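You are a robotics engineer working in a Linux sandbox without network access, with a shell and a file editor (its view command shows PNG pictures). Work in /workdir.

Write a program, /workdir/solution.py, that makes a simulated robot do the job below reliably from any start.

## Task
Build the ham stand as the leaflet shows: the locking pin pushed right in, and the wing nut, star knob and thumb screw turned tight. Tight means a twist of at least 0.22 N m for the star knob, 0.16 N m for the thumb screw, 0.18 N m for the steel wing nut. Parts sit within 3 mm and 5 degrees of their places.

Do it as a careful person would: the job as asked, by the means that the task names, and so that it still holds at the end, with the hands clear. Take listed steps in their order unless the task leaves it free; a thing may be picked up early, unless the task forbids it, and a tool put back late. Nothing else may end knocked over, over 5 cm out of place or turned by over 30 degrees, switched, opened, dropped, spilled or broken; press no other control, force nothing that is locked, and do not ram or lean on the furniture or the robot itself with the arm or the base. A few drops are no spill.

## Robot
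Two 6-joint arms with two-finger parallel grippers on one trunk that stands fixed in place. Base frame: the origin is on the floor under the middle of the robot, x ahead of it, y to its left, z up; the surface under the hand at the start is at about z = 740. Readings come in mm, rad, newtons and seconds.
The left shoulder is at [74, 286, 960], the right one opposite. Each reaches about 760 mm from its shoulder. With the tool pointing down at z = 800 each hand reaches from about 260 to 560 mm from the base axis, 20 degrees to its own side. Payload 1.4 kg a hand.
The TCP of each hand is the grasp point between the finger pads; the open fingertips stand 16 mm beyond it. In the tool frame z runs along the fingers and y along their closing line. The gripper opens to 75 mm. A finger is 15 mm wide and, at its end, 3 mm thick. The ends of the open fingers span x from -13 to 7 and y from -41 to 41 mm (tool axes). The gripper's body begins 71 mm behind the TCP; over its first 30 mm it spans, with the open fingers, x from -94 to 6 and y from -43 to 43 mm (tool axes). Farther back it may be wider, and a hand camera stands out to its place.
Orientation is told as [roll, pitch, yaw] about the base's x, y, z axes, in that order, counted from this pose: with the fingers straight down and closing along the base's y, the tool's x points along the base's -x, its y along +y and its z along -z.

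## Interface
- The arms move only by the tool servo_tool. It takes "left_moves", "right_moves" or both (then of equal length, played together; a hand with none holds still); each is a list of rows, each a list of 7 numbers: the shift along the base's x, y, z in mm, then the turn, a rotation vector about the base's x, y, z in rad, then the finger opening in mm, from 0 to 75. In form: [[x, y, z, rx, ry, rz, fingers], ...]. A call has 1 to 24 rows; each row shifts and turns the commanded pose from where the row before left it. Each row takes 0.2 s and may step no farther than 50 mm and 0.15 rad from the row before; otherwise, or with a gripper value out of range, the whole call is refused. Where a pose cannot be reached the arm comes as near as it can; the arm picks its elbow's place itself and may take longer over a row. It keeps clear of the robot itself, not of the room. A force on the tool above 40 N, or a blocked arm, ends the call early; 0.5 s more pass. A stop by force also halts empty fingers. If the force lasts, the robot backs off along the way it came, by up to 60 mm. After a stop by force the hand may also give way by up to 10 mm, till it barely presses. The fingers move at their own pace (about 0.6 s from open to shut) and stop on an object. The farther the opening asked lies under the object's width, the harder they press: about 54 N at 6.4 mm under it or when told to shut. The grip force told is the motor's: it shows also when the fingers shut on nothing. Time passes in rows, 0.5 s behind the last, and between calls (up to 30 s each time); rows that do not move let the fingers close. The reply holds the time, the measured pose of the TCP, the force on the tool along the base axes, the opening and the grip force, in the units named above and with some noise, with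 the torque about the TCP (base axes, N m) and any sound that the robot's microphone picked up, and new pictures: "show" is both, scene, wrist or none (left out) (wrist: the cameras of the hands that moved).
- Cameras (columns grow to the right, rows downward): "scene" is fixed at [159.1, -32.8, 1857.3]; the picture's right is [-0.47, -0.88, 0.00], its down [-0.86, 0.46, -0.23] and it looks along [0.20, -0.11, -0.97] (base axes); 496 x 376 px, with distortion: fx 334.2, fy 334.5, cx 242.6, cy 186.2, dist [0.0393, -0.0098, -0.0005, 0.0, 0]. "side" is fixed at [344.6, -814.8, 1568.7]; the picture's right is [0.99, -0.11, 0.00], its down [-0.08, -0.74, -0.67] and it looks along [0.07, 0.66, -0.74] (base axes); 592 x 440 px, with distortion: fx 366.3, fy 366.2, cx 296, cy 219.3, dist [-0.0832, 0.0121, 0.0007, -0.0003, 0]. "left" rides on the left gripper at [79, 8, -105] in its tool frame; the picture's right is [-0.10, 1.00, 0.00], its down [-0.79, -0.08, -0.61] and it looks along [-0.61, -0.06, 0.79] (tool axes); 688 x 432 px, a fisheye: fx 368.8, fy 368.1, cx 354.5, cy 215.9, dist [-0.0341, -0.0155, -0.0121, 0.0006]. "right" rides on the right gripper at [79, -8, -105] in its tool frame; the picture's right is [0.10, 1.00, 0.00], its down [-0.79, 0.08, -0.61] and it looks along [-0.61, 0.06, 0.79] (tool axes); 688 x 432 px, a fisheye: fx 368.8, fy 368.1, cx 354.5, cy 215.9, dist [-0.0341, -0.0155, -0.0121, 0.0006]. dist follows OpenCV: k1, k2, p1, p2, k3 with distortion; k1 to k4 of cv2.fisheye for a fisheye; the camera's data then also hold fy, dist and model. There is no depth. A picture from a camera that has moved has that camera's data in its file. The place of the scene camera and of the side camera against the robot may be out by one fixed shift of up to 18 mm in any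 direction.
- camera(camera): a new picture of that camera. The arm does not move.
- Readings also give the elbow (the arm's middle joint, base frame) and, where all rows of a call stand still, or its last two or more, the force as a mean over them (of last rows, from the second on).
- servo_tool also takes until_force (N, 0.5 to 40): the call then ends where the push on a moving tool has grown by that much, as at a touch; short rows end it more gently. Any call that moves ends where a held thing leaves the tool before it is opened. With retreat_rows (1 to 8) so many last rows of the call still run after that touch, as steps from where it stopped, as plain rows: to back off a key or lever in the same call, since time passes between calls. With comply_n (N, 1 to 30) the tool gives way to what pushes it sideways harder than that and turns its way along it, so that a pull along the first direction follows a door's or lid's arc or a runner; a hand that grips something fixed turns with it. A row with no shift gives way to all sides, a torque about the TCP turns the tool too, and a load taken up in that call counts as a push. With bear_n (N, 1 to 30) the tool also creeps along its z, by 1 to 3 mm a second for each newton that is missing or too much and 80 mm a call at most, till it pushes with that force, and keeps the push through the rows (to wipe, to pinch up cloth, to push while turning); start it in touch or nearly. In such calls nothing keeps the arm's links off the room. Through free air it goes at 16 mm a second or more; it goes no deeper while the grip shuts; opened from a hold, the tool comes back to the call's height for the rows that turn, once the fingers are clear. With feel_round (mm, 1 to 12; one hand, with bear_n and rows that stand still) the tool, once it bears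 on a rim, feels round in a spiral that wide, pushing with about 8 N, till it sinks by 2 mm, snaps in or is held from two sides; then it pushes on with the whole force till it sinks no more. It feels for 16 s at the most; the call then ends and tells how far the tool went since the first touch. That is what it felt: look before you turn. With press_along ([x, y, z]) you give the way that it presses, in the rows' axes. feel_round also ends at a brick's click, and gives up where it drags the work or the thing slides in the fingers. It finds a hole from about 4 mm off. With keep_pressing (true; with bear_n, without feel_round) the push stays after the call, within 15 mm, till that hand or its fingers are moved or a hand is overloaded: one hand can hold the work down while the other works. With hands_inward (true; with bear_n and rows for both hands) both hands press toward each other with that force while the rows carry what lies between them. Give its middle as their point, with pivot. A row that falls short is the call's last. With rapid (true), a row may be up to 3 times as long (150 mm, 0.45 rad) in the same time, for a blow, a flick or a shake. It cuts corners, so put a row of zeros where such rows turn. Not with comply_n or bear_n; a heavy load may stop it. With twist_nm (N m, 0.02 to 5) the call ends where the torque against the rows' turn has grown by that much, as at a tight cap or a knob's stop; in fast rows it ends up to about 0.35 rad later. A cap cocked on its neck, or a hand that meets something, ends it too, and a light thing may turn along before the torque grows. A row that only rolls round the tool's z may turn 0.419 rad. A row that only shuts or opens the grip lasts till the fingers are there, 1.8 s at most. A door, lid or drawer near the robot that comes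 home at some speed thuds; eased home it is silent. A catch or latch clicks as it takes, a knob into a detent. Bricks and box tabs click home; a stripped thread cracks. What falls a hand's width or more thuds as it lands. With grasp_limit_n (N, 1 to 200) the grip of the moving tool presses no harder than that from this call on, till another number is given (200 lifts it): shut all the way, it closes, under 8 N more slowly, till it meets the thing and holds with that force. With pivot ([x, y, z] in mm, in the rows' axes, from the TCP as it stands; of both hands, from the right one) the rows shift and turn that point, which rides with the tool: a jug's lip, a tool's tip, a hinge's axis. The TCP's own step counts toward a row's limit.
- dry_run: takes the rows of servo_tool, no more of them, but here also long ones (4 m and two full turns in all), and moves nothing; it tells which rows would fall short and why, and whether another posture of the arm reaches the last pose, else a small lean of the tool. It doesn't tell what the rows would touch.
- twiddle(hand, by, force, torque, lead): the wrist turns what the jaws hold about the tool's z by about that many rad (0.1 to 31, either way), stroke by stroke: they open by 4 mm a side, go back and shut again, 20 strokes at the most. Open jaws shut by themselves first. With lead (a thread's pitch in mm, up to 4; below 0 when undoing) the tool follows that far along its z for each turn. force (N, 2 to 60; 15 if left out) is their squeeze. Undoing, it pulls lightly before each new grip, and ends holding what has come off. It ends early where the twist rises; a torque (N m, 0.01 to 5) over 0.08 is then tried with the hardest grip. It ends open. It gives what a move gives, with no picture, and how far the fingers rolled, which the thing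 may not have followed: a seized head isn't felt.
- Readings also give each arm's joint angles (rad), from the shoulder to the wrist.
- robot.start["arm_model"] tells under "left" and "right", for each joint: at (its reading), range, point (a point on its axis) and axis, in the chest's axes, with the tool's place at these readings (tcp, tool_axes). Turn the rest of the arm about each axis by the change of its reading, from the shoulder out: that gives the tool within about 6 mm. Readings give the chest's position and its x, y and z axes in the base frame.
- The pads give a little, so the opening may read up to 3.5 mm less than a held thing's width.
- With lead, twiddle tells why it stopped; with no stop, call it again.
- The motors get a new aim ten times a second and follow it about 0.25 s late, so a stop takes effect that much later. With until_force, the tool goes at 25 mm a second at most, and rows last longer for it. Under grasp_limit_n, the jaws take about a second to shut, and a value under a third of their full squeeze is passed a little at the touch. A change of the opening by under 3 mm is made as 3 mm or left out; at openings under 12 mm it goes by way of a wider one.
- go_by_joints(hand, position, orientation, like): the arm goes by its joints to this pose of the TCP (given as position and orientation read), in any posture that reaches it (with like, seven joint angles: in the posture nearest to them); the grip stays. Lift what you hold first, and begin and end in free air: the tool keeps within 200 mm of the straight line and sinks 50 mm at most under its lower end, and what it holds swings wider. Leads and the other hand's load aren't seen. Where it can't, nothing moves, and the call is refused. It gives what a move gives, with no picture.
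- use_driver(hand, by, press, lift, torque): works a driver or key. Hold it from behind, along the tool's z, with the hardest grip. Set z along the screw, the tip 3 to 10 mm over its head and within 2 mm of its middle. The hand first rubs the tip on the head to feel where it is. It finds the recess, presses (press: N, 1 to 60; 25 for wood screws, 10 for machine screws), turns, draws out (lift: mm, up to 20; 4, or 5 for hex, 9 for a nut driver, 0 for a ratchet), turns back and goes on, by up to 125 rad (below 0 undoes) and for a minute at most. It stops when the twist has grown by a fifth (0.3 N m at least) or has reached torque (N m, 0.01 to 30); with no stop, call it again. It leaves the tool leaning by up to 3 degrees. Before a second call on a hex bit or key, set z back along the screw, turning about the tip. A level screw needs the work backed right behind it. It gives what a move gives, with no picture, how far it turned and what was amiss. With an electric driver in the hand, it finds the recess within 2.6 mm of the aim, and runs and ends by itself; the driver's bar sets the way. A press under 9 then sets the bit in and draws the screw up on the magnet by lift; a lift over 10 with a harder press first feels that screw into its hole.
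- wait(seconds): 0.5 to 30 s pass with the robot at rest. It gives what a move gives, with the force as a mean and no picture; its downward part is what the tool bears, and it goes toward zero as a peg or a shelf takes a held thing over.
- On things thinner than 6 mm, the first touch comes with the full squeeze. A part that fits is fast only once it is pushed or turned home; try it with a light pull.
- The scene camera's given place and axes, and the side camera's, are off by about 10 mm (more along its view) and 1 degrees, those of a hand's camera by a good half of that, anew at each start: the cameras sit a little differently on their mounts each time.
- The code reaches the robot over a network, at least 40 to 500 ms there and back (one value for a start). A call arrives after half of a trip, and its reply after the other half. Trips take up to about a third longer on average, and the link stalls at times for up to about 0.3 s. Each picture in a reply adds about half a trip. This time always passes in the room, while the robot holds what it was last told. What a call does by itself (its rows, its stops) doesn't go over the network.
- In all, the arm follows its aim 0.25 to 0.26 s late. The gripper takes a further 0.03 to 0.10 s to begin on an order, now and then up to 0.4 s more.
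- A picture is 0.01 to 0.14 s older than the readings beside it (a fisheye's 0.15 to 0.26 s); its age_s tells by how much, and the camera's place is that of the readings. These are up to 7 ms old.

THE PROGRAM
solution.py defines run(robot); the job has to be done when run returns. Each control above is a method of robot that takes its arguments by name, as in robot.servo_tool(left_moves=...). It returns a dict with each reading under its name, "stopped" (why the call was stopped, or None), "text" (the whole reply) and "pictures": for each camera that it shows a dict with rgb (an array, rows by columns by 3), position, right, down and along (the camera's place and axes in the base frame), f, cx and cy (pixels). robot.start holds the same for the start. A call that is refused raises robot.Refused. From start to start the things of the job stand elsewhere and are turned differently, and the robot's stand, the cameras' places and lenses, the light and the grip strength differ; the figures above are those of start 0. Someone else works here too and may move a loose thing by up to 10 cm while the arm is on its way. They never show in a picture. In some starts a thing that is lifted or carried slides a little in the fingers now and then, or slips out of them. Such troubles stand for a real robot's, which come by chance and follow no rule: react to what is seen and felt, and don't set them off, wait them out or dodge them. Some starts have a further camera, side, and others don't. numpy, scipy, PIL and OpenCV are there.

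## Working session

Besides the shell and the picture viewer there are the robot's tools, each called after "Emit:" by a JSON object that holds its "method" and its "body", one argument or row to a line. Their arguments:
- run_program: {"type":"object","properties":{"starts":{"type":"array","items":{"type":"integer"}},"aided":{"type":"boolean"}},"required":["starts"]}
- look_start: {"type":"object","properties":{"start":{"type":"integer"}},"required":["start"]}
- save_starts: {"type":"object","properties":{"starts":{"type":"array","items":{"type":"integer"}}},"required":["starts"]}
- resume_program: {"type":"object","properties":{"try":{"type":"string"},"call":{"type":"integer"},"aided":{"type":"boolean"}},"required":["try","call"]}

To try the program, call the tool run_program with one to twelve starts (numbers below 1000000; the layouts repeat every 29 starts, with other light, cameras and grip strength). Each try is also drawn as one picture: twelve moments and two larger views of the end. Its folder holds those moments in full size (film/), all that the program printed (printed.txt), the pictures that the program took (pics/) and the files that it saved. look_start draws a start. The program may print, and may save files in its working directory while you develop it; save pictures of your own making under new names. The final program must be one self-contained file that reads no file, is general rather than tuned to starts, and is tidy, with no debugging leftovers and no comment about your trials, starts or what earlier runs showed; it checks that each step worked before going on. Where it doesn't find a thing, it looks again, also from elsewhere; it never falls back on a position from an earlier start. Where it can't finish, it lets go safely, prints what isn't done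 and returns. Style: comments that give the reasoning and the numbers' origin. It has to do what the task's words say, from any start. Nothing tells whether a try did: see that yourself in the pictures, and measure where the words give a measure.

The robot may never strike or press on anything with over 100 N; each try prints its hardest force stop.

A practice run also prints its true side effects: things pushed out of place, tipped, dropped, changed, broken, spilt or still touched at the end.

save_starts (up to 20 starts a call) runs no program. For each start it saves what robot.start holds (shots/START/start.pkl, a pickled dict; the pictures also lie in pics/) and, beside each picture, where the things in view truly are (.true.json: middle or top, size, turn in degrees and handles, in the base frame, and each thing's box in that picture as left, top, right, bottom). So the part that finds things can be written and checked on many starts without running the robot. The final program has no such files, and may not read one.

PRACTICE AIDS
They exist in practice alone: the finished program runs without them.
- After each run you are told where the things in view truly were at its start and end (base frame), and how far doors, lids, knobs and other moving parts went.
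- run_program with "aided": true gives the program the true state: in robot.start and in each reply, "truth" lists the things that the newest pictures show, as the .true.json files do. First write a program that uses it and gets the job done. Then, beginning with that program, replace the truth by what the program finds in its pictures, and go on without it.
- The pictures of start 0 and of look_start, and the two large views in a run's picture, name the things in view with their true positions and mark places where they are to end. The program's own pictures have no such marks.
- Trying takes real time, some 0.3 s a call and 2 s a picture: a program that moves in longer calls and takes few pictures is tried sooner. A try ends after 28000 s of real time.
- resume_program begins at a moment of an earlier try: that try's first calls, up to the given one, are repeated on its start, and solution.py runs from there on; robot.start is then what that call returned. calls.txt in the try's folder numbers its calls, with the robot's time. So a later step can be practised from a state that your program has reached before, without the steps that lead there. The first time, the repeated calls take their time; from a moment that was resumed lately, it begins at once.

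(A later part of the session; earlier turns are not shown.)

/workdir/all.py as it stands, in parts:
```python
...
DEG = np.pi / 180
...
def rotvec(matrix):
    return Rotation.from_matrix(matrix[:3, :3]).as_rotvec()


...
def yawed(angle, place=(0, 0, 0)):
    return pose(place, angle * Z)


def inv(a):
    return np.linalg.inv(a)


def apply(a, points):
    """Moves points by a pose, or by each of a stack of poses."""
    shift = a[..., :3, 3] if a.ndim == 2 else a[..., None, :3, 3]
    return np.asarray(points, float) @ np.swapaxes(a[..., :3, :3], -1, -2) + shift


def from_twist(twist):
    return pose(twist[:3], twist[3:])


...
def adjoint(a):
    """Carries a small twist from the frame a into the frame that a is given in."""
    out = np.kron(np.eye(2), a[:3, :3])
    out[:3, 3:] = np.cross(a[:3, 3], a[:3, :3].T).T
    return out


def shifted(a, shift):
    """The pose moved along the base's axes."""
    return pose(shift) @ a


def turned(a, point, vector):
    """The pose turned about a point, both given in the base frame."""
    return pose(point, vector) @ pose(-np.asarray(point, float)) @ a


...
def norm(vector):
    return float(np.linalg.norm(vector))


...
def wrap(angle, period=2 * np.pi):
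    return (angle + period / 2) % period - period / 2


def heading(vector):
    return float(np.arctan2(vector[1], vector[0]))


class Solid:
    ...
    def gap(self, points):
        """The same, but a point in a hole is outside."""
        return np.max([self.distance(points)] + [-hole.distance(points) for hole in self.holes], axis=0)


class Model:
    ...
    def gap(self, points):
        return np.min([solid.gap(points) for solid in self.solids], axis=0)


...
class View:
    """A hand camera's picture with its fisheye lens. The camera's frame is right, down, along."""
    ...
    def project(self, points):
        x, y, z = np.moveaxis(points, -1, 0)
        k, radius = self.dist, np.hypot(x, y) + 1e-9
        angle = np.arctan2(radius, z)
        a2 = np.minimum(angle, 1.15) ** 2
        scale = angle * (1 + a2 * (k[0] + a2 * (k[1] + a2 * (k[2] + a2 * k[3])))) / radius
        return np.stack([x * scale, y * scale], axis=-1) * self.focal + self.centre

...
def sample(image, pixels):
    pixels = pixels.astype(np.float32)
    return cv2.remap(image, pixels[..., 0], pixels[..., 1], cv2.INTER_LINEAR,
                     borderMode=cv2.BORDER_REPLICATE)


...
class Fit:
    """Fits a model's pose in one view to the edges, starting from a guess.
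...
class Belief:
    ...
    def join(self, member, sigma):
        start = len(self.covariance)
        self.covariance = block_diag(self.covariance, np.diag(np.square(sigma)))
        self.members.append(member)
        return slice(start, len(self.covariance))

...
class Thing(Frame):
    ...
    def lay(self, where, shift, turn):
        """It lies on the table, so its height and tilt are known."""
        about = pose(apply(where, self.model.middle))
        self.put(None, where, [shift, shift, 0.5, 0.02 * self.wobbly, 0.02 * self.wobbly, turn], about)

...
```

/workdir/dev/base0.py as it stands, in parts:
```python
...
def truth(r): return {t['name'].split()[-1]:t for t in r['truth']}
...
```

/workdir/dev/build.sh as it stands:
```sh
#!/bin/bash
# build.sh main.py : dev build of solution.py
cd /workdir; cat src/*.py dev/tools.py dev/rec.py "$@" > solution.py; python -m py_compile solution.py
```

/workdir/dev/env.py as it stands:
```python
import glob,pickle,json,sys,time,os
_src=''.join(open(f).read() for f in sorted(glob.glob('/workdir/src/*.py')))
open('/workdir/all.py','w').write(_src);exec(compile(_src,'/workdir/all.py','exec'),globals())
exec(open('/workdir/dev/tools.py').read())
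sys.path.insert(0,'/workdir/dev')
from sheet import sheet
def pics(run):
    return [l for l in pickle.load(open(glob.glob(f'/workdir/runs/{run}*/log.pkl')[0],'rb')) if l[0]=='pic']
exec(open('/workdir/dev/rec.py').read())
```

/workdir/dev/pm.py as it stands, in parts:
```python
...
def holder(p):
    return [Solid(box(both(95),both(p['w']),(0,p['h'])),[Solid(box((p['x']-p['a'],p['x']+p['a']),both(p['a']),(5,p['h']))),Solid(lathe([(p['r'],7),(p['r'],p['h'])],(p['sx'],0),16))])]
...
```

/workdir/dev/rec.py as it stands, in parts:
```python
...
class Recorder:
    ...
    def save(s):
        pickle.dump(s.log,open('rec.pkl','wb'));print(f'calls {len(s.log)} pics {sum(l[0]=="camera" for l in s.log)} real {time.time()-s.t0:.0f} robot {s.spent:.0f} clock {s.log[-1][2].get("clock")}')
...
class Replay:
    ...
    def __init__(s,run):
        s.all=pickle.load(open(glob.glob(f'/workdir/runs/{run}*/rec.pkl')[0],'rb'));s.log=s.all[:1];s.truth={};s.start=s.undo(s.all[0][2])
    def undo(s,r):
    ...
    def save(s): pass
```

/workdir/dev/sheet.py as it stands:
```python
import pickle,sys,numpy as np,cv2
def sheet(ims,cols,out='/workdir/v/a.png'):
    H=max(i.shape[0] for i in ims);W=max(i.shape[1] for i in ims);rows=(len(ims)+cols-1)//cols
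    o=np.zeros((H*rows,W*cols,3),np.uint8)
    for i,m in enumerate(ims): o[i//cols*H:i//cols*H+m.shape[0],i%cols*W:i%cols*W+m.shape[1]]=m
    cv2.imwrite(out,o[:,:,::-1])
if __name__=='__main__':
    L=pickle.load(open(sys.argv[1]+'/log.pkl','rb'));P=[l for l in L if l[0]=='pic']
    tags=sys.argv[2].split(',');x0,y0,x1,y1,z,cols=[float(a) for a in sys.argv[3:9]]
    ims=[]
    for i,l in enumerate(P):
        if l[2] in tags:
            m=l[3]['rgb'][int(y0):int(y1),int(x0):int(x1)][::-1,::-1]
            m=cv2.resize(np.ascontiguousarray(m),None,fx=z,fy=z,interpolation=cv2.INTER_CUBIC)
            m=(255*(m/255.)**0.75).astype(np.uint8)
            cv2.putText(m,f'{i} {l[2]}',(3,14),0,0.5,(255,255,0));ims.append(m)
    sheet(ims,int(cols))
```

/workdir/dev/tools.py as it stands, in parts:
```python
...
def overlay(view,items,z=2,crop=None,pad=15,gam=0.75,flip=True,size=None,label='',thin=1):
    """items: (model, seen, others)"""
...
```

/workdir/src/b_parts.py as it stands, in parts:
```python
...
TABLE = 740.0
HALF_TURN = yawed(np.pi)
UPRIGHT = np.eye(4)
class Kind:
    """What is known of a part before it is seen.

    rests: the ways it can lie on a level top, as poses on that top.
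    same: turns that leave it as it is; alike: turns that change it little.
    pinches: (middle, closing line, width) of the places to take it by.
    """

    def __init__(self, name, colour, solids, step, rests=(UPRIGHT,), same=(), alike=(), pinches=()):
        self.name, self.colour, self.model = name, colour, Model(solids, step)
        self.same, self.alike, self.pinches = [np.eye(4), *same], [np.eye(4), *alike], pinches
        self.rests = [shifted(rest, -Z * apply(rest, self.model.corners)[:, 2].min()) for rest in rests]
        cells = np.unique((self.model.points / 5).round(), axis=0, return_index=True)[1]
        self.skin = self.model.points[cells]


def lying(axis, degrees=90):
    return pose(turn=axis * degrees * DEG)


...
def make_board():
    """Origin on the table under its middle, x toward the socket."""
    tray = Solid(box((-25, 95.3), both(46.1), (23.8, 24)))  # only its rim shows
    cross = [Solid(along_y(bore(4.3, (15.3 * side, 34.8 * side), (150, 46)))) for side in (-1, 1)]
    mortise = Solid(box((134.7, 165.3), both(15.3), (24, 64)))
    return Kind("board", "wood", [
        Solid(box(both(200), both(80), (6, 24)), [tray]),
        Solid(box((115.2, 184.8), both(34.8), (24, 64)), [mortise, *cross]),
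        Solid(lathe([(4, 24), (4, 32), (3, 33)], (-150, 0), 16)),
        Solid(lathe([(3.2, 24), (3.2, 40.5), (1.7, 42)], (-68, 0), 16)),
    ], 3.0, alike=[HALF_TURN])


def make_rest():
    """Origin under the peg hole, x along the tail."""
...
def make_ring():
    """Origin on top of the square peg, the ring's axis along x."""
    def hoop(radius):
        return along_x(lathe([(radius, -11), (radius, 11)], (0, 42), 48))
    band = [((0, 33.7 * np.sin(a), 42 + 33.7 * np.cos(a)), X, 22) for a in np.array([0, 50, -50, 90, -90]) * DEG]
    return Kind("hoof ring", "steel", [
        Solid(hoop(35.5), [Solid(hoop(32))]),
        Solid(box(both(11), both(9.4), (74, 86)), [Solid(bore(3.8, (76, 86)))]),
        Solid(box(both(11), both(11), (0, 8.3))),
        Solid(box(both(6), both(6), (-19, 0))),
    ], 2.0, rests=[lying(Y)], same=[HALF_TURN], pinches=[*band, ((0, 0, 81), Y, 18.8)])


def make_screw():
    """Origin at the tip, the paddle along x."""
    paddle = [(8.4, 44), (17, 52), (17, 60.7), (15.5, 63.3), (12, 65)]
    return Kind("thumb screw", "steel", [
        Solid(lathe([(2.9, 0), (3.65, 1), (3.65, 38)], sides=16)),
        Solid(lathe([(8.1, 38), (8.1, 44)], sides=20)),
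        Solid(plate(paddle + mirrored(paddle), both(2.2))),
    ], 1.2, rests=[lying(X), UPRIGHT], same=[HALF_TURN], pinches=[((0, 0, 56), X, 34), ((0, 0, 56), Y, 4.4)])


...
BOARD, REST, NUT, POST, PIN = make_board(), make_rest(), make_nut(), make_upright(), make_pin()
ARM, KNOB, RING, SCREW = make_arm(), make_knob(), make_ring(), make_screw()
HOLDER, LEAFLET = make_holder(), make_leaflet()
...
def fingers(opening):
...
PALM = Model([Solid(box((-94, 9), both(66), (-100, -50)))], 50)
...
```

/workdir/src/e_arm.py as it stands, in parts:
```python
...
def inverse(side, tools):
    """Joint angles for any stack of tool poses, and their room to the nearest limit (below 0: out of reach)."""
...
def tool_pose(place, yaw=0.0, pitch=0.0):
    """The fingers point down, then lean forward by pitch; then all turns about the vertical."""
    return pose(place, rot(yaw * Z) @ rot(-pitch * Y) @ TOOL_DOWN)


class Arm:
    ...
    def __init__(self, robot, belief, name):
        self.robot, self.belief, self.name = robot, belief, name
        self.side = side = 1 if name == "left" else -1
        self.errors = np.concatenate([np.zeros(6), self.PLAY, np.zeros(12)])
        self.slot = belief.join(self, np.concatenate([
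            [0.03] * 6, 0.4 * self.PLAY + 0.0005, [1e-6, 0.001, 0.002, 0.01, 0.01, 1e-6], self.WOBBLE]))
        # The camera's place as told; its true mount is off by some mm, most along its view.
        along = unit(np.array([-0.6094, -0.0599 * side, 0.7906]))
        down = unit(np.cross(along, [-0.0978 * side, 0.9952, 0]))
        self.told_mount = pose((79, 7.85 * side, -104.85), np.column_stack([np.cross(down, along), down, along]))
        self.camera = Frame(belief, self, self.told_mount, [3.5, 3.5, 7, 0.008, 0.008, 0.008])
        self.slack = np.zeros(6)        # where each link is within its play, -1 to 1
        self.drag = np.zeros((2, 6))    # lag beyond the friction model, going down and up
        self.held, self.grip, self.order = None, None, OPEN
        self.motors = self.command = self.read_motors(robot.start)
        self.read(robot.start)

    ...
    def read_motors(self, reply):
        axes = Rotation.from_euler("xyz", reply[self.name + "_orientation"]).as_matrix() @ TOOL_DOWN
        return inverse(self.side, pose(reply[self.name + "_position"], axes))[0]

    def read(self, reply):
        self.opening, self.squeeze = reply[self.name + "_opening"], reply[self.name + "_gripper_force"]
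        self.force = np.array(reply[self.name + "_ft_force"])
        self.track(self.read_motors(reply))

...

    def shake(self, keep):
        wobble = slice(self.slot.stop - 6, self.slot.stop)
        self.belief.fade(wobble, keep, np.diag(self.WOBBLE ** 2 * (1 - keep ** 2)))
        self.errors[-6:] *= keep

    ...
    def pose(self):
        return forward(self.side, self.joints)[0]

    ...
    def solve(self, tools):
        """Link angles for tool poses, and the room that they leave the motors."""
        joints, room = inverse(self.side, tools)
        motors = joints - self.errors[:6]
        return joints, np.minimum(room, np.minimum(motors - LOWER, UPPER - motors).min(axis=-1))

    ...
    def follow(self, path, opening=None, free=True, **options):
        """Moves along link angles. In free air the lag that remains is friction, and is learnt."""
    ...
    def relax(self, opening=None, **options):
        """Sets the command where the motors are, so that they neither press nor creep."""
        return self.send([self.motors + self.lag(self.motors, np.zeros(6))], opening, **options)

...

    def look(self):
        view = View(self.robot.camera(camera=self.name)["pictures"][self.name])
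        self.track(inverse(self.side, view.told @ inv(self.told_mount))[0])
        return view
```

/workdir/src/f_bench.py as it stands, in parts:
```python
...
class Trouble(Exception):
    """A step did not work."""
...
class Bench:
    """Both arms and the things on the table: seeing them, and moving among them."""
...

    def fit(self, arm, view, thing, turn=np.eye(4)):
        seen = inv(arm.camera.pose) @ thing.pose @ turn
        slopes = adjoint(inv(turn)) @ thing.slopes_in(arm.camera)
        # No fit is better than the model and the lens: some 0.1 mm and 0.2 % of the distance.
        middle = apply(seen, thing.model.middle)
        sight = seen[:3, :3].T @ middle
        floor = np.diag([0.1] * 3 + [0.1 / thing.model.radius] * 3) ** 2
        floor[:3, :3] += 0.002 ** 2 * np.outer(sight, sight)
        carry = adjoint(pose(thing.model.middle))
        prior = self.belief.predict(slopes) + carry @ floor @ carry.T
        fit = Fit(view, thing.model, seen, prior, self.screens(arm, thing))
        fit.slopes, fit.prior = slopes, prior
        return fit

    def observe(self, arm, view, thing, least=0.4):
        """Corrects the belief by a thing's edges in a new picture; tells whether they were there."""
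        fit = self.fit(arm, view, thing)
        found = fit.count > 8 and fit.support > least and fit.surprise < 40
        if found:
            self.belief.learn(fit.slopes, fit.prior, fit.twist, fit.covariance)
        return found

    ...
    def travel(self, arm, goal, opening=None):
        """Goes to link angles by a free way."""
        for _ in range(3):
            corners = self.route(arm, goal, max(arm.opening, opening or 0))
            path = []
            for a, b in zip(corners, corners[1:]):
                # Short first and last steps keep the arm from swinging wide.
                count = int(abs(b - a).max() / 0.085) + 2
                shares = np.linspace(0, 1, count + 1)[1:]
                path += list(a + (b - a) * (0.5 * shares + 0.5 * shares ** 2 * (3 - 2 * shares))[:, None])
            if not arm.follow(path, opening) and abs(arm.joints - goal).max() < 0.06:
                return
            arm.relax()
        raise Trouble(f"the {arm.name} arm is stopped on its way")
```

```bash
cd /workdir; python - <<'E'
s=open('/workdir/src/e_arm.py').read()
a=s.index('    def look(self):')
s=s[:a]+'''    def look(self):
        self.relax(show="wrist")
        return View(self.reply["pictures"][self.name])
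'''
s=s.replace('''        return inverse(self.side, pose(reply[self.name + "_position"], axes))[0]
''','''        by_pose = inverse(self.side, pose(reply[self.name + "_position"], axes))[0]
        # Both kinds of reading carry some 0.5 mrad of noise.
        return (by_pose + np.delete(reply[self.name + "_joint angles"], 2)) / 2
''')
s=s.replace('''        self.motors = self.command = self.read_motors(robot.start)
''','''        self.motors = self.command = self.read_motors(robot.start)
''')
s=s.replace('''    def shake(self, keep):''','''    def shake(self, keep=np.zeros(6)):''')
open('/workdir/src/e_arm.py','w').write(s)
s=open('/workdir/src/b_parts.py').read()
s=s.replace('''    rests: the ways it can lie on a level top, as poses on that top.
''','''    rests: the ways it can lie on the table; perches: the ways it stands in the holder.
''').replace("rests=(UPRIGHT,), same=()","rests=(UPRIGHT,), perches=(), same=()")
s=s.replace('''        self.rests = [shifted(rest, -Z * apply(rest, self.model.corners)[:, 2].min()) for rest in rests]
''','''        self.rests = [shifted(rest, Z * (TABLE - apply(rest, self.model.corners)[:, 2].min())) for rest in rests]
        self.perches = [pose(Z * (TABLE + height)) for height in perches]
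''')
s=s.replace('''    ], 3.0, alike=[HALF_TURN])


def make_rest''','''    ], 3.0, rests=[], perches=[0], alike=[HALF_TURN])


def make_rest''')
s=s.replace("rests=[lying(Y)], same","rests=[lying(Y)], perches=[45], same").replace("1.2, rests=[lying(X), UPRIGHT], same=[HALF_TURN], pinches","1.2, rests=[lying(X), UPRIGHT], perches=[7], same=[HALF_TURN],\n        pinches")
open('/workdir/src/b_parts.py','w').write(s)
s=open('/workdir/src/f_bench.py').read()
s=s.replace("0.5 * shares + 0.5 * shares ** 2 * (3 - 2 * shares)","0.15 * shares + 0.85 * shares ** 2 * (3 - 2 * shares)").replace("count = int(abs(b - a).max() / 0.085) + 2","count = int(abs(b - a).max() / 0.08) + 3")
s=s.replace("if not arm.follow(path, opening) and","if not arm.follow(path, opening, free=False) and")
open('/workdir/src/f_bench.py','w').write(s)
E
cat > src/g_search.py <<'E'


# ------------------------------------------------------------------ finding things

def ramp(values, low, high):
    return ((values - low) / (high - low)).clip(0, 1)


class Shot:
    """A picture with the state of the arm that took it, kept for searching."""

    def __init__(self, arm, view):
        self.arm, self.view, self.state = arm, view, (arm.motors, arm.slack)
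        hand = inv(arm.camera.local)
        self.screens = [(fingers(round(2 * arm.opening) / 2), hand, 1.5), (PALM, hand, 1.5)]
        self.clear = ~(self.cover(*self.screens[0][:2]) | self.cover(*self.screens[1][:2]))
        self.camera = arm.camera.pose

    def cover(self, model, seen):
        """The pixels that a model covers, with a rim of 3 px."""
        mask = np.zeros(self.view.rgb.shape[:2], np.uint8)
        for solid in model.solids:
            ends = solid.points[[edge[:2] for edge in solid.edges]]
            points = apply(seen, np.linspace(ends[:, 0], ends[:, 1], 9).reshape(-1, 3))
            points = points[points[:, 2] > 5]
            if len(points):
                cv2.fillConvexPoly(mask, cv2.convexHull(self.view.project(points).astype(np.int32)), 1)
        return cv2.dilate(mask, np.ones((7, 7), np.uint8)) > 0

    def at(self, image, points):
        """Values of an image at a grid of points of the room, and whether each is in view."""
        pixels = self.view.project(apply(inv(self.camera), points))
        return sample(image, pixels), self.view.inside(pixels) & (sample(self.clear.astype(np.uint8), pixels) > 0)

    def colours(self, green):
        """How wooden, steely and dark each pixel is against the table's green.

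        Red over green exceeds the table's by 0.15 on steel and 0.45 on wood;
        green over blue by 0.4 on wood; the knob is a third as bright.
        """
        light, red, yellow = np.moveaxis(self.view.channels - green, 2, 0)
        wood = ramp(red, 0.15, 0.3) * ramp(yellow, 0.05, 0.2)
        dark = ramp(-light, 0.6, 0.95) * (1 - wood)
        return {"wood": wood, "dark": dark, "steel": ramp(red, 0.04, 0.11) * (1 - wood) * (1 - dark)}


def level_grid(low, high, cell, height):
    x, y = np.meshgrid(np.arange(low[0], high[0], cell), np.arange(low[1], high[1], cell), indexing="ij")
    return np.dstack([x, y, np.full(x.shape, height)])


class Finder:
    """Searches the table for things by colour and shape, and confirms them by their edges."""

    # Outward and inward swing, reach, pitch and turn of the hand for a round of pictures. Together
    # they show each spot of the table at least twice; 1000 mm up the hand passes over everything.
    ROUND = [(60, 300, 0, -70), (45, 250, 10, -35), (25, 380, 10, 10), (-15, 350, 10, 105),
             (0, 300, 10, -20), (-15, 350, 0, -70)]
    AREA = np.array([[150, -720], [900, 560]])

    def __init__(self, bench):
        self.bench, self.green = bench, {}

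    def station(self, arm, swing, reach, pitch, turn, height=1000):
        yaw = -arm.side * swing * DEG
        place = (60 + reach * np.cos(yaw), 300 * arm.side + reach * np.sin(yaw), height)
        return arm.solve(tool_pose(place, yaw, pitch * DEG) @ yawed(arm.side * turn * DEG))[0]

    def park(self, arm):
        self.bench.travel(arm, self.station(arm, -10, 220, 10, 0, 1020))

    def round(self):
        shots = []
        for arm in self.bench.arms:
            self.park(self.bench.other(arm))
            for station in self.ROUND:
                try:
                    self.bench.travel(arm, self.station(arm, *station), 0)  # shut fingers hide the least
                except Trouble:
                    continue
                shots.append(Shot(arm, arm.look()))
        self.park(self.bench.right)
        return shots

    def survey(self):
        """Finds the board, learns the arms' errors from it, and then finds all else."""
        bench, shots = self.bench, self.round()
        for arm in bench.arms:  # most of what a camera sees at the table's height is the table
            grid = level_grid((200, -500), (700, 450), 10, TABLE)
            seen = [shot.at(shot.view.channels, grid) for shot in shots if shot.arm is arm]
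            colours = np.vstack([values[ok] for values, ok in seen])
            self.green[arm] = np.median(colours[colours[:, 1] < np.percentile(colours[:, 1], 60)], axis=0)
        board = bench.things[BOARD] = Thing(bench.belief, BOARD)
        board.lay(self.candidates(BOARD, shots)[0][1], 12, 0.04)
        if self.calibrate(shots) < 3:
            raise Trouble("the board is not found")
        self.find_wall(shots)
        for kind in (LEAFLET, HOLDER, POST, ARM, PIN, RING, REST, KNOB, SCREW, NUT):
            self.find(kind, shots)
        return shots

    def calibrate(self, shots):
        """Fits the board in old pictures, the fullest views first; tells in how many it was seen."""
        board, count = self.bench.things[BOARD], 0
        now = [(arm.motors, arm.slack) for arm in self.bench.arms]
        for shot in sorted(shots, key=lambda shot: -self.share(shot, BOARD, board.pose)):
            shot.arm.motors, shot.arm.slack = shot.state
            shot.arm.shake()
            if self.share(shot, BOARD, board.pose) > 0.25:
                count += self.bench.observe(shot.arm, shot.view, board, 0.45, shot.screens)
        for shot in shots:
            shot.arm.motors, shot.arm.slack = shot.state
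            shot.arm.shake()
            shot.camera = shot.arm.camera.pose
        for arm, state in zip(self.bench.arms, now):
            arm.motors, arm.slack = state
        return count

    def find_wall(self, shots):
        """A wall stands where the green ends on the left."""
        grid = level_grid((250, 380), (600, 900), 5, TABLE)
        green = np.zeros(grid.shape[:2])
        for shot in shots:
            values, ok = shot.at(sum(shot.colours(self.green[shot.arm]).values()), grid)
            green += ok * (0.5 - values)
        self.bench.wall = grid[0, np.argmax(np.cumsum(np.sign(green).mean(axis=0))), 1]

    def share(self, shot, kind, where):
        return shot.at(shot.view.channels, apply(where, kind.skin)[None])[1].mean()

    def candidates(self, kind, shots, area=AREA):
        """Poses at which the thing's colour fills its cross-sections and ends at their rims, best first."""
        images = []
        for shot in shots:
            colours = shot.colours(self.green[shot.arm])
            known = np.zeros(shot.clear.shape, np.float32)
            for other in self.bench.things.values():
                if other.kind is not kind:
                    covered = shot.cover(other.model, inv(shot.camera) @ other.pose)
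                    known = np.maximum(known, covered * (1 if other.kind is LEAFLET else colours[other.kind.colour]))
            images.append(np.dstack([colours[kind.colour], 1 - known]).astype(np.float32))
        cell = float(np.clip(kind.model.radius / 20, 2.5, 8))
        span = cell * np.ceil((kind.model.radius + 14) / cell)
        found = []
        for rest in kind.rests + kind.perches:
            rest = shifted(rest, -apply(rest, kind.model.middle) * (1, 1, 0))
            heights = np.percentile(apply(rest, kind.skin)[:, 2], [15, 50, 90]) - 1
            maps = []
            for height in heights:
                grid, total, weight = level_grid(*area, cell, height), 0.02, 0.3
                for shot, image in zip(shots, images):
                    values, ok = shot.at(image, grid)
                    trust = ok * values[..., 1] * 300 ** 2 / ((grid - shot.camera[:3, 3]) ** 2).sum(axis=-1)
                    total, weight = total + trust * values[..., 0], weight + trust
                maps.append((total / weight).astype(np.float32) ** 1.5)
            yaws = np.linspace(0, 2 * np.pi, int(np.clip(kind.model.radius / 1.5, 24, 90)), endpoint=False)
            scores = np.zeros((len(yaws), *maps[0].shape), np.float32)
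            for score, yaw in zip(scores, yaws):
                for height, level in zip(heights, maps):
                    points = apply(inv(yawed(yaw) @ rest), level_grid((-span,) * 2, (span + 1,) * 2, cell, height))
                    inside = kind.model.gap(points) < 1.5
                    away = cv2.distanceTransform((~inside).astype(np.uint8), cv2.DIST_L2, 3) * cell
                    rim = (away > cell) & (away < 10 + 2 * cell)
                    kernel = inside / max(inside.sum(), 1) - rim / max(rim.sum(), 1)
                    score += cv2.filter2D(level, -1, kernel.astype(np.float32)) / len(heights)
            for _ in range(4):
                k, i, j = np.unravel_index(scores.argmax(), scores.shape)
                found.append((float(scores[k, i, j]), yawed(yaws[k], grid[i, j] * (1, 1, 0)) @ rest))
                near = np.linalg.norm(grid - grid[i, j], axis=-1) < 0.3 * kind.model.radius + 8
                scores[abs(wrap(yaws - yaws[k]))[:, None, None] * ~False < 0.7 * near] = -1
        return sorted(found, key=lambda entry: -entry[0])

    def weigh(self, kind, where, shots):
        """Fits a guess in the three best pictures; gives the evidence and the mean of the fitted poses."""
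        middle = apply(where, kind.model.middle)
        shots = sorted(shots, key=lambda shot: -self.share(shot, kind, where) / norm(shot.camera[:3, 3] - middle))[:3]
        size = max(kind.model.radius / 60, 1)
        root = adjoint(inv(where) @ pose(middle)) * [3 * size, 3 * size, 1.5, 0.015, 0.015, 0.14 / size]
        fits = []
        for shot in shots:
            back = inv(shot.camera)
            screens = shot.screens + [(other.model, back @ other.pose, -0.3)
                                      for other in self.bench.things.values() if other.kind is not kind]
            fits.append(Fit(shot.view, kind.model, back @ where, root @ root.T, screens))
        weights = np.array([max(fit.evidence, 0) + 1e-3 for fit in fits])
        twist = weights @ [fit.twist for fit in fits] / weights.sum()
        moved = where @ from_twist(twist)
        turn = rotvec(moved[:3, :3] @ where[:3, :3].T)[2]
        where = shifted(turned(where, middle, turn * Z), (apply(moved, kind.model.middle) - middle) * (1, 1, 0))
        return sum(fit.evidence for fit in fits) / max(sum(fit.count for fit in fits), 10), where

    def find(self, kind, shots, area=AREA):
        """Looks for a thing in some pictures and, if it is there, believes so."""
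        guesses = self.candidates(kind, shots, area)
        best, answer = 0.0, None
        for score, guess in guesses[:6]:
            if score > max(0.6 * guesses[0][0], 0.1):
                for turn in kind.alike:
                    evidence, where = self.weigh(kind, guess @ turn, shots)
                    if evidence + score - 0.3 > best:
                        best, answer = evidence + score - 0.3, where
        if answer is not None:
            if kind not in self.bench.things:
                self.bench.things[kind] = Thing(self.bench.belief, kind)
            self.bench.things[kind].lay(answer, 3, min(4 / kind.model.radius, 0.15))
        return answer is not None
E
sed -i 's/\[:, None, None\] \* ~False < 0.7/[:, None, None] < 0.7/' src/g_search.py
python - <<'E'
s=open('/workdir/src/f_bench.py').read()
s=s.replace("def fit(self, arm, view, thing, turn=np.eye(4)):","def fit(self, arm, view, thing, screens=None, turn=np.eye(4)):")
s=s.replace("fit = Fit(view, thing.model, seen, prior, self.screens(arm, thing))","fit = Fit(view, thing.model, seen, prior, screens or self.screens(arm, thing))")
s=s.replace("def observe(self, arm, view, thing, least=0.4):","def observe(self, arm, view, thing, least=0.4, screens=None):").replace("fit = self.fit(arm, view, thing)\n","fit = self.fit(arm, view, thing, screens)\n")
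open('/workdir/src/f_bench.py','w').write(s)
E
cat > dev/m1.py <<'E'
def run(robot):
    robot=Recorder(robot);B=Bench(robot);F=Finder(B)
    try: F.round()
    finally: robot.save()
E
dev/build.sh dev/m1.py
```

```text
(no output)
```

Emit:
{"method": "run_program", "body": {
  "starts": [0,2,7,21,24,13],
  "aided": true
}}

```text
start 0: the program ran to its end; ended at 73 s after 29 calls; force stops 0; side effects: none; picture: runs/012_start0/film.png
truly, at the start (base frame, mm): stand board middle [494.0, -150.0, 772.0], turned -87.0 degrees; spiked rest middle [343.0, 300.0, 765.0], turned 115.0 degrees; upright middle [658.0, 245.0, 832.0], turned 55.0 degrees; locking pin middle [327.0, -160.0, 751.0], turned 20.0 degrees; wooden arm middle [400.0, -533.0, 750.0], turned 31.0 degrees; hoof ring middle [535.0, 210.0, 818.0], turned -90.0 degrees; steel wing nut middle [277.0, 39.0, 747.0], turned -40.0 degrees; star knob middle [300.0, -295.0, 751.0], turned -97.0 degrees; thumb screw middle [579.0, 156.0, 779.0], turned 29.0 degrees; pine holder middle [535.0, 215.0, 762.0], turned -90.0 degrees
truly, at the end (base frame, mm): stand board middle [494.0, -150.0, 772.0], turned -87.0 degrees; spiked rest middle [343.0, 300.0, 765.0], turned 115.0 degrees; upright middle [658.0, 245.0, 832.0], turned 55.0 degrees; locking pin middle [327.0, -160.0, 751.0], turned 20.0 degrees; wooden arm middle [400.0, -533.0, 750.0], turned 31.0 degrees; hoof ring middle [535.0, 210.0, 818.0], turned -90.0 degrees; steel wing nut middle [277.0, 39.0, 747.0], turned -40.0 degrees; star knob middle [300.0, -295.0, 751.0], turned -97.0 degrees; thumb screw middle [579.0, 156.0, 779.0], turned 29.0 degrees; pine holder middle [535.0, 215.0, 762.0], turned -90.0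 degrees
calls 30 pics 0 real 29 robot 28 clock 72.6

start 2: the program ran to its end; ended at 82 s after 29 calls; force stops 0; side effects: none; picture: runs/012_start2/film.png
truly, at the start (base frame, mm): stand board middle [384.0, -56.0, 772.0], turned -94.0 degrees; spiked rest middle [311.0, 329.0, 765.0], turned 131.0 degrees; upright middle [549.0, 389.0, 832.0], turned 27.0 degrees; locking pin middle [302.0, -347.0, 751.0], turned -161.0 degrees; wooden arm middle [442.0, -303.0, 750.0], turned 1.0 degrees; hoof ring middle [456.0, 262.0, 818.0], turned -91.0 degrees; steel wing nut middle [238.0, -30.0, 747.0], turned -108.0 degrees; star knob middle [498.0, -411.0, 751.0], turned 135.0 degrees; thumb screw middle [552.0, 264.0, 748.0], turned -160.0 degrees; pine holder middle [456.0, 267.0, 762.0], turned -91.0 degrees; leaflet middle [727.0, -21.0, 873.0], turned -104.0 degrees
truly, at the end (base frame, mm): stand board middle [384.0, -56.0, 772.0], turned -94.0 degrees; spiked rest middle [311.0, 329.0, 765.0], turned 131.0 degrees; upright middle [549.0, 389.0, 832.0], turned 27.0 degrees; locking pin middle [302.0, -347.0, 751.0], turned -161.0 degrees; wooden arm middle [442.0, -303.0, 750.0], turned 1.0 degrees; hoof ring middle [456.0, 262.0, 818.0], turned -91.0 degrees; steel wing nut middle [238.0, -30.0, 747.0], turned -108.0 degrees; star knob middle [498.0, -411.0, 751.0], turned 135.0 degrees; thumb screw middle [552.0, 264.0, 748.0], turned -160.0 degrees; pine holder middle [456.0, 267.0, 762.0], turned -91.0 degrees
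calls 30 pics 0 real 32 robot 31 clock 81.6

start 7: the program ran to its end; ended at 79 s after 29 calls; force stops 0; side effects: none; picture: runs/012_start7/film.png
truly, at the start (base frame, mm): stand board middle [478.0, -80.0, 772.0], turned 97.0 degrees; spiked rest middle [335.0, 394.0, 765.0], turned 117.0 degrees; upright middle [607.0, 240.0, 832.0], turned -83.0 degrees; locking pin middle [301.0, -239.0, 751.0], turned 152.0 degrees; wooden arm middle [364.0, -520.0, 750.0], turned -161.0 degrees; hoof ring middle [535.0, 260.0, 818.0], turned -90.0 degrees; steel wing nut middle [318.0, -50.0, 747.0], turned -105.0 degrees; star knob middle [484.0, -344.0, 751.0], turned -120.0 degrees; thumb screw middle [401.0, 215.0, 748.0], turned -169.0 degrees; pine holder middle [535.0, 265.0, 762.0], turned -90.0 degrees
truly, at the end (base frame, mm): stand board middle [478.0, -80.0, 772.0], turned 97.0 degrees; spiked rest middle [335.0, 394.0, 765.0], turned 117.0 degrees; upright middle [607.0, 240.0, 832.0], turned -83.0 degrees; locking pin middle [301.0, -239.0, 751.0], turned 152.0 degrees; wooden arm middle [364.0, -520.0, 750.0], turned -161.0 degrees; hoof ring middle [535.0, 260.0, 818.0], turned -90.0 degrees; steel wing nut middle [318.0, -50.0, 747.0], turned -105.0 degrees; star knob middle [484.0, -344.0, 751.0], turned -120.0 degrees; thumb screw middle [401.0, 215.0, 748.0], turned -169.0 degrees; pine holder middle [535.0, 265.0, 762.0], turned -90.0 degrees
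calls 30 pics 0 real 32 robot 30 clock 79.2

start 21: the program ran to its end; ended at 74 s after 29 calls; force stops 0; side effects: none; picture: runs/012_start21/film.png
truly, at the start (base frame, mm): stand board middle [484.0, -108.0, 772.0], turned -91.0 degrees; spiked rest middle [360.0, 304.0, 765.0], turned -125.0 degrees; upright middle [727.0, 254.0, 832.0], turned 91.0 degrees; locking pin middle [361.0, -422.0, 751.0], turned -48.0 degrees; wooden arm middle [584.0, -382.0, 750.0], turned -170.0 degrees; hoof ring middle [511.0, 284.0, 818.0], turned -91.0 degrees; steel wing nut middle [285.0, 145.0, 747.0], turned 86.0 degrees; star knob middle [435.0, -519.0, 751.0], turned 23.0 degrees; thumb screw middle [482.0, 145.0, 772.0], turned 26.0 degrees; pine holder middle [511.0, 289.0, 762.0], turned -91.0 degrees
truly, at the end (base frame, mm): stand board middle [484.0, -108.0, 772.0], turned -91.0 degrees; spiked rest middle [360.0, 304.0, 765.0], turned -125.0 degrees; upright middle [727.0, 254.0, 832.0], turned 91.0 degrees; locking pin middle [361.0, -422.0, 751.0], turned -48.0 degrees; wooden arm middle [584.0, -382.0, 750.0], turned -170.0 degrees; hoof ring middle [511.0, 284.0, 818.0], turned -91.0 degrees; steel wing nut middle [285.0, 145.0, 747.0], turned 86.0 degrees; star knob middle [435.0, -519.0, 751.0], turned 23.0 degrees; thumb screw middle [482.0, 145.0, 772.0], turned 26.0 degrees; pine holder middle [511.0, 289.0, 762.0], turned -91.0 degrees
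calls 30 pics 0 real 30 robot 28 clock 74.1

start 24: the program ran to its end; ended at 78 s after 29 calls; force stops 0; side effects: none; picture: runs/012_start24/film.png
truly, at the start (base frame, mm): stand board middle [460.0, -139.0, 772.0], turned -87.0 degrees; spiked rest middle [296.0, 189.0, 765.0], turned 76.0 degrees; upright middle [561.0, 145.0, 832.0], turned -37.0 degrees; locking pin middle [305.0, -259.0, 751.0], turned 41.0 degrees; wooden arm middle [457.0, -445.0, 750.0], turned -105.0 degrees; hoof ring middle [468.0, 244.0, 818.0], turned -99.0 degrees; steel wing nut middle [259.0, -61.0, 747.0], turned -103.0 degrees; star knob middle [310.0, -502.0, 751.0], turned 153.0 degrees; thumb screw middle [457.0, 180.0, 779.0], turned -99.0 degrees; pine holder middle [469.0, 249.0, 762.0], turned -99.0 degrees
truly, at the end (base frame, mm): stand board middle [460.0, -139.0, 772.0], turned -87.0 degrees; spiked rest middle [296.0, 189.0, 765.0], turned 76.0 degrees; upright middle [561.0, 145.0, 832.0], turned -37.0 degrees; locking pin middle [305.0, -259.0, 751.0], turned 41.0 degrees; wooden arm middle [457.0, -445.0, 750.0], turned -105.0 degrees; hoof ring middle [468.0, 244.0, 818.0], turned -99.0 degrees; steel wing nut middle [259.0, -61.0, 747.0], turned -103.0 degrees; star knob middle [310.0, -502.0, 751.0], turned 153.0 degrees; thumb screw middle [457.0, 180.0, 779.0], turned -99.0 degrees; pine holder middle [469.0, 249.0, 762.0], turned -99.0 degrees
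calls 30 pics 0 real 32 robot 30 clock 77.7

start 13: the program ran to its end; ended at 75 s after 29 calls; force stops 0; side effects: none; picture: runs/012_start13/film.png
truly, at the start (base frame, mm): stand board middle [483.0, -39.0, 772.0], turned -101.0 degrees; spiked rest middle [366.0, 333.0, 765.0], turned 14.0 degrees; upright middle [740.0, 240.0, 832.0], turned -100.0 degrees; locking pin middle [304.0, -95.0, 751.0], turned 5.0 degrees; wooden arm middle [466.0, -438.0, 750.0], turned -175.0 degrees; hoof ring middle [541.0, 321.0, 818.0], turned -93.0 degrees; steel wing nut middle [312.0, -11.0, 747.0], turned -110.0 degrees; star knob middle [422.0, -320.0, 751.0], turned -101.0 degrees; thumb screw middle [532.0, 200.0, 748.0], turned 82.0 degrees; pine holder middle [541.0, 326.0, 762.0], turned -93.0 degrees
truly, at the end (base frame, mm): stand board middle [483.0, -39.0, 772.0], turned -101.0 degrees; spiked rest middle [366.0, 333.0, 765.0], turned 14.0 degrees; upright middle [740.0, 240.0, 832.0], turned -100.0 degrees; locking pin middle [304.0, -95.0, 751.0], turned 5.0 degrees; wooden arm middle [466.0, -438.0, 750.0], turned -175.0 degrees; hoof ring middle [541.0, 321.0, 818.0], turned -93.0 degrees; steel wing nut middle [312.0, -11.0, 747.0], turned -110.0 degrees; star knob middle [422.0, -320.0, 751.0], turned -101.0 degrees; thumb screw middle [532.0, 200.0, 748.0], turned 82.0 degrees; pine holder middle [541.0, 326.0, 762.0], turned -93.0 degrees
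calls 30 pics 0 real 31 robot 30 clock 74.6
```

```bash
ls -l --time-style=full-iso /workdir/runs/012*/rec.pkl
```

```text
-rw-r--r-- 1 agent agent 6005363 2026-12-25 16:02:31.253588648 +0000 /workdir/runs/012_start0/rec.pkl
-rw-r--r-- 1 agent agent 6253817 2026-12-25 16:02:21.620086472 +0000 /workdir/runs/012_start13/rec.pkl
-rw-r--r-- 1 agent agent 5815647 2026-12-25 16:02:22.404086472 +0000 /workdir/runs/012_start2/rec.pkl
-rw-r--r-- 1 agent agent 6093110 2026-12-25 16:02:32.332086472 +0000 /workdir/runs/012_start21/rec.pkl
-rw-r--r-- 1 agent agent 5823614 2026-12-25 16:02:21.752086472 +0000 /workdir/runs/012_start24/rec.pkl
-rw-r--r-- 1 agent agent 5887957 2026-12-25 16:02:22.016086472 +0000 /workdir/runs/012_start7/rec.pkl
```

```bash
cd /workdir/dev; cat >> rec.py <<'E'
TRUE_NAMES={'board':'stand board','wing nut':'steel wing nut','holder':'pine holder'}
def versus(thing,truth):
    t=truth.get(TRUE_NAMES.get(thing.kind.name,thing.kind.name))
    if not t: return f'{thing.kind.name}: no truth {thing.middle.round()} {heading(thing.pose[:3,0])/DEG:.0f}'
    d=thing.middle-t['centre'];per={'star knob':60,'upright':180}.get(thing.kind.name,360)
    return f"{thing.kind.name[-6:]} {d[0]:.0f},{d[1]:.0f},{d[2]:.0f} {wrap(heading(thing.pose[:3,0])/DEG-t['yaw'],per):.0f}"
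E
cat > s1.py <<'E'
from env import *
for run in sys.argv[1:]:
    R=Replay(run);B=Bench(R);F=Finder(B);t=time.time()
    o=B.observe
    def ob(arm,view,thing,least=.4,screens=None):
        f=B.fit(arm,view,thing,screens);print(f'{arm.name[0]}{f.support:.2f}/{f.surprise:.0f}',end=' ');return o(arm,view,thing,least,screens)
    B.observe=ob
    shots=F.survey();print();print(run,'wall',B.wall,round(time.time()-t),'s',' | '.join(versus(t,R.truth) for t in B.things.values()),'missing',11-len(B.things))
    out=[overlay(s.view,[(t.model,inv(s.camera)@t.pose,s.screens) for t in B.things.values()],z=1,crop=(0,0,688,432),thin=2) for s in shots]
    sheet([out[i] for i in(0,2,4,6,8,10)],2)
E
OMP_NUM_THREADS=1 python s1.py 012_start2_ 2>&1 | tail -3;  export OMP_NUM_THREADS=1; sed -i "s#runs/{run}\*/rec.pkl#runs/{run}/rec.pkl#" rec.py; python s1.py 012_start2 012_start7 012_start21 > /tmp/a.txt 2>&1 & python s1.py 012_start24 012_start13 012_start0; wait; cat /tmp/a.txt
```

```text
    R=Replay(run);B=Bench(R);F=Finder(B);t=time.time()
  File "<string>", line 23, in __init__
IndexError: list index out of range
r0.52/5 l0.34/6 r0.38/14 r0.55/10 l0.51/3 l0.37/3 l0.50/4 r0.56/2 r0.69/1 
012_start24 wall 525.0 95 s board -9,-5,3 179 | eaflet -7,-12,-0 178 | holder -3,-6,0 -1 | pright -0,-9,0 39 | en arm -14,-6,0 -1 | ng pin -13,-3,-0 -1 | f ring -2,-5,0 178 | d rest -5,-2,0 -1 | r knob -15,-4,0 29 |  screw -294,-229,-6 -172 | ng nut -8,-4,-0 -1 missing 0
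l0.66/4 r0.67/9 r0.66/6 l0.61/1 r0.65/5 l0.59/5 r0.69/3 l0.68/8 
012_start13 wall 630.0 90 s board 2,9,3 2 | eaflet 1,18,-0 -178 | holder -9,13,0 2 | pright -236,-663,-77 17 | ng pin 4,4,-0 1 | f ring -9,12,0 -178 | d rest -9,8,0 2 | r knob 10,7,0 -28 |  screw -5,12,0 1 | ng nut 2,5,-0 2 missing 1
r0.44/5 l0.33/8 r0.40/2 l0.42/3 r0.58/4 l0.53/5 l0.49/2 r0.54/3 r0.61/3 
012_start0 wall 530.0 94 s board -8,1,3 -179 | eaflet -647,206,-0 166 | holder -5,7,0 -0 | pright -258,-774,-77 67 | ng pin -8,-3,-0 -1 | f ring -7,1,0 179 | d rest -7,13,0 -1 | r knob -7,-1,0 -29 missing 3
l0.70/5 r0.72/2 l0.74/2 l0.69/6 r0.69/7 r0.74/10 r0.89/1 l0.77/7 
012_start2 wall 580.0 95 s board 10,4,3 0 | holder 6,7,0 1 | pright 4,5,0 0 | en arm 11,3,0 0 | ng pin 12,2,-0 0 | f ring 6,8,0 180 | d rest 5,3,0 0 | r knob 11,3,0 -29 |  screw 6,8,0 1 | ng nut 10,4,-0 3 missing 1
l0.43/3 r0.46/2 r0.42/10 r0.44/11 l0.48/6 l0.47/6 r0.40/3 l0.53/4 r0.62/7 
012_start7 wall 570.0 91 s board -4,-1,3 180 | eaflet -655,-76,-0 164 | holder -2,-2,0 -0 | pright -2,-3,0 0 | en arm -9,-0,0 -0 | ng pin -6,-3,-0 -1 | f ring -1,-3,0 -1 | d rest -0,-1,0 -1 | r knob -7,-2,0 30 |  screw -3,-2,0 0 | ng nut -3,1,-0 1 missing 0
r0.74/1 l0.63/11 l0.74/0 r0.74/7 r0.71/2 l0.76/7 r0.71/4 l0.79/3 r0.69/4 
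012_start21 wall 590.0 92 s board -7,12,3 2 | holder -18,15,0 2 | pright -16,20,0 3 | en arm -1,15,0 1 | ng pin 1,9,-0 1 | f ring -18,14,0 -179 | d rest -18,11,0 1 | r knob 3,11,0 29 |  screw -18,14,8 6 | ng nut -15,8,-0 -1 missing 1
```

```bash
cd /workdir/dev; export OMP_NUM_THREADS=1; python -m cProfile -s tottime s1.py 012_start0 2>&1 | head -24 | cut -c1-150
```

```text
r0.44/5 l0.33/8 r0.40/2 l0.42/3 r0.58/4 l0.53/5 l0.49/2 r0.54/3 r0.61/3 
012_start0 wall 530.0 93 s board -8,1,3 -179 | eaflet -647,206,-0 166 | holder -5,7,0 -0 | pright -258,-774,-77 67 | ng pin -8,-3,-0 -1 | f ring -7,1,
         3614832 function calls (3599429 primitive calls) in 94.489 seconds

   Ordered by: internal time

   ncalls  tottime  percall  cumtime  percall filename:lineno(function)
     2358   51.843    0.022   51.843    0.022 {filter2D}
      416    7.417    0.018   11.847    0.028 all.py:507(search)
   108619    6.474    0.000    6.474    0.000 {method 'reduce' of 'numpy.ufunc' objects}
    12552    3.344    0.000    4.067    0.000 all.py:443(project)
       11    3.186    0.290   71.913    6.538 all.py:1200(candidates)
     7459    1.940    0.000    1.940    0.000 {remap}
    21175    1.569    0.000    1.662    0.000 all.py:44(apply)
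    10704    1.472    0.000    3.275    0.000 all.py:137(distance)
    44963    1.360    0.000    1.360    0.000 {method 'astype' of 'numpy.ndarray' objects}
      218    1.244    0.006   19.674    0.090 all.py:542(__init__)
    28005    1.168    0.000    1.205    0.000 _methods.py:98(_clip)
     2568    1.161    0.000    1.161    0.000 {method 'round' of 'numpy.ndarray' objects}
     2398    0.957    0.000    3.263    0.001 all.py:451(inside)
      946    0.623    0.001    4.894    0.005 all.py:468(__init__)
    10021    0.590    0.000    0.590    0.000 {dilate}
     5466    0.526    0.000    1.409    0.000 all.py:489(<genexpr>)
    39012    0.519    0.000    2.152    0.000 _linalg.py:2623(norm)
```

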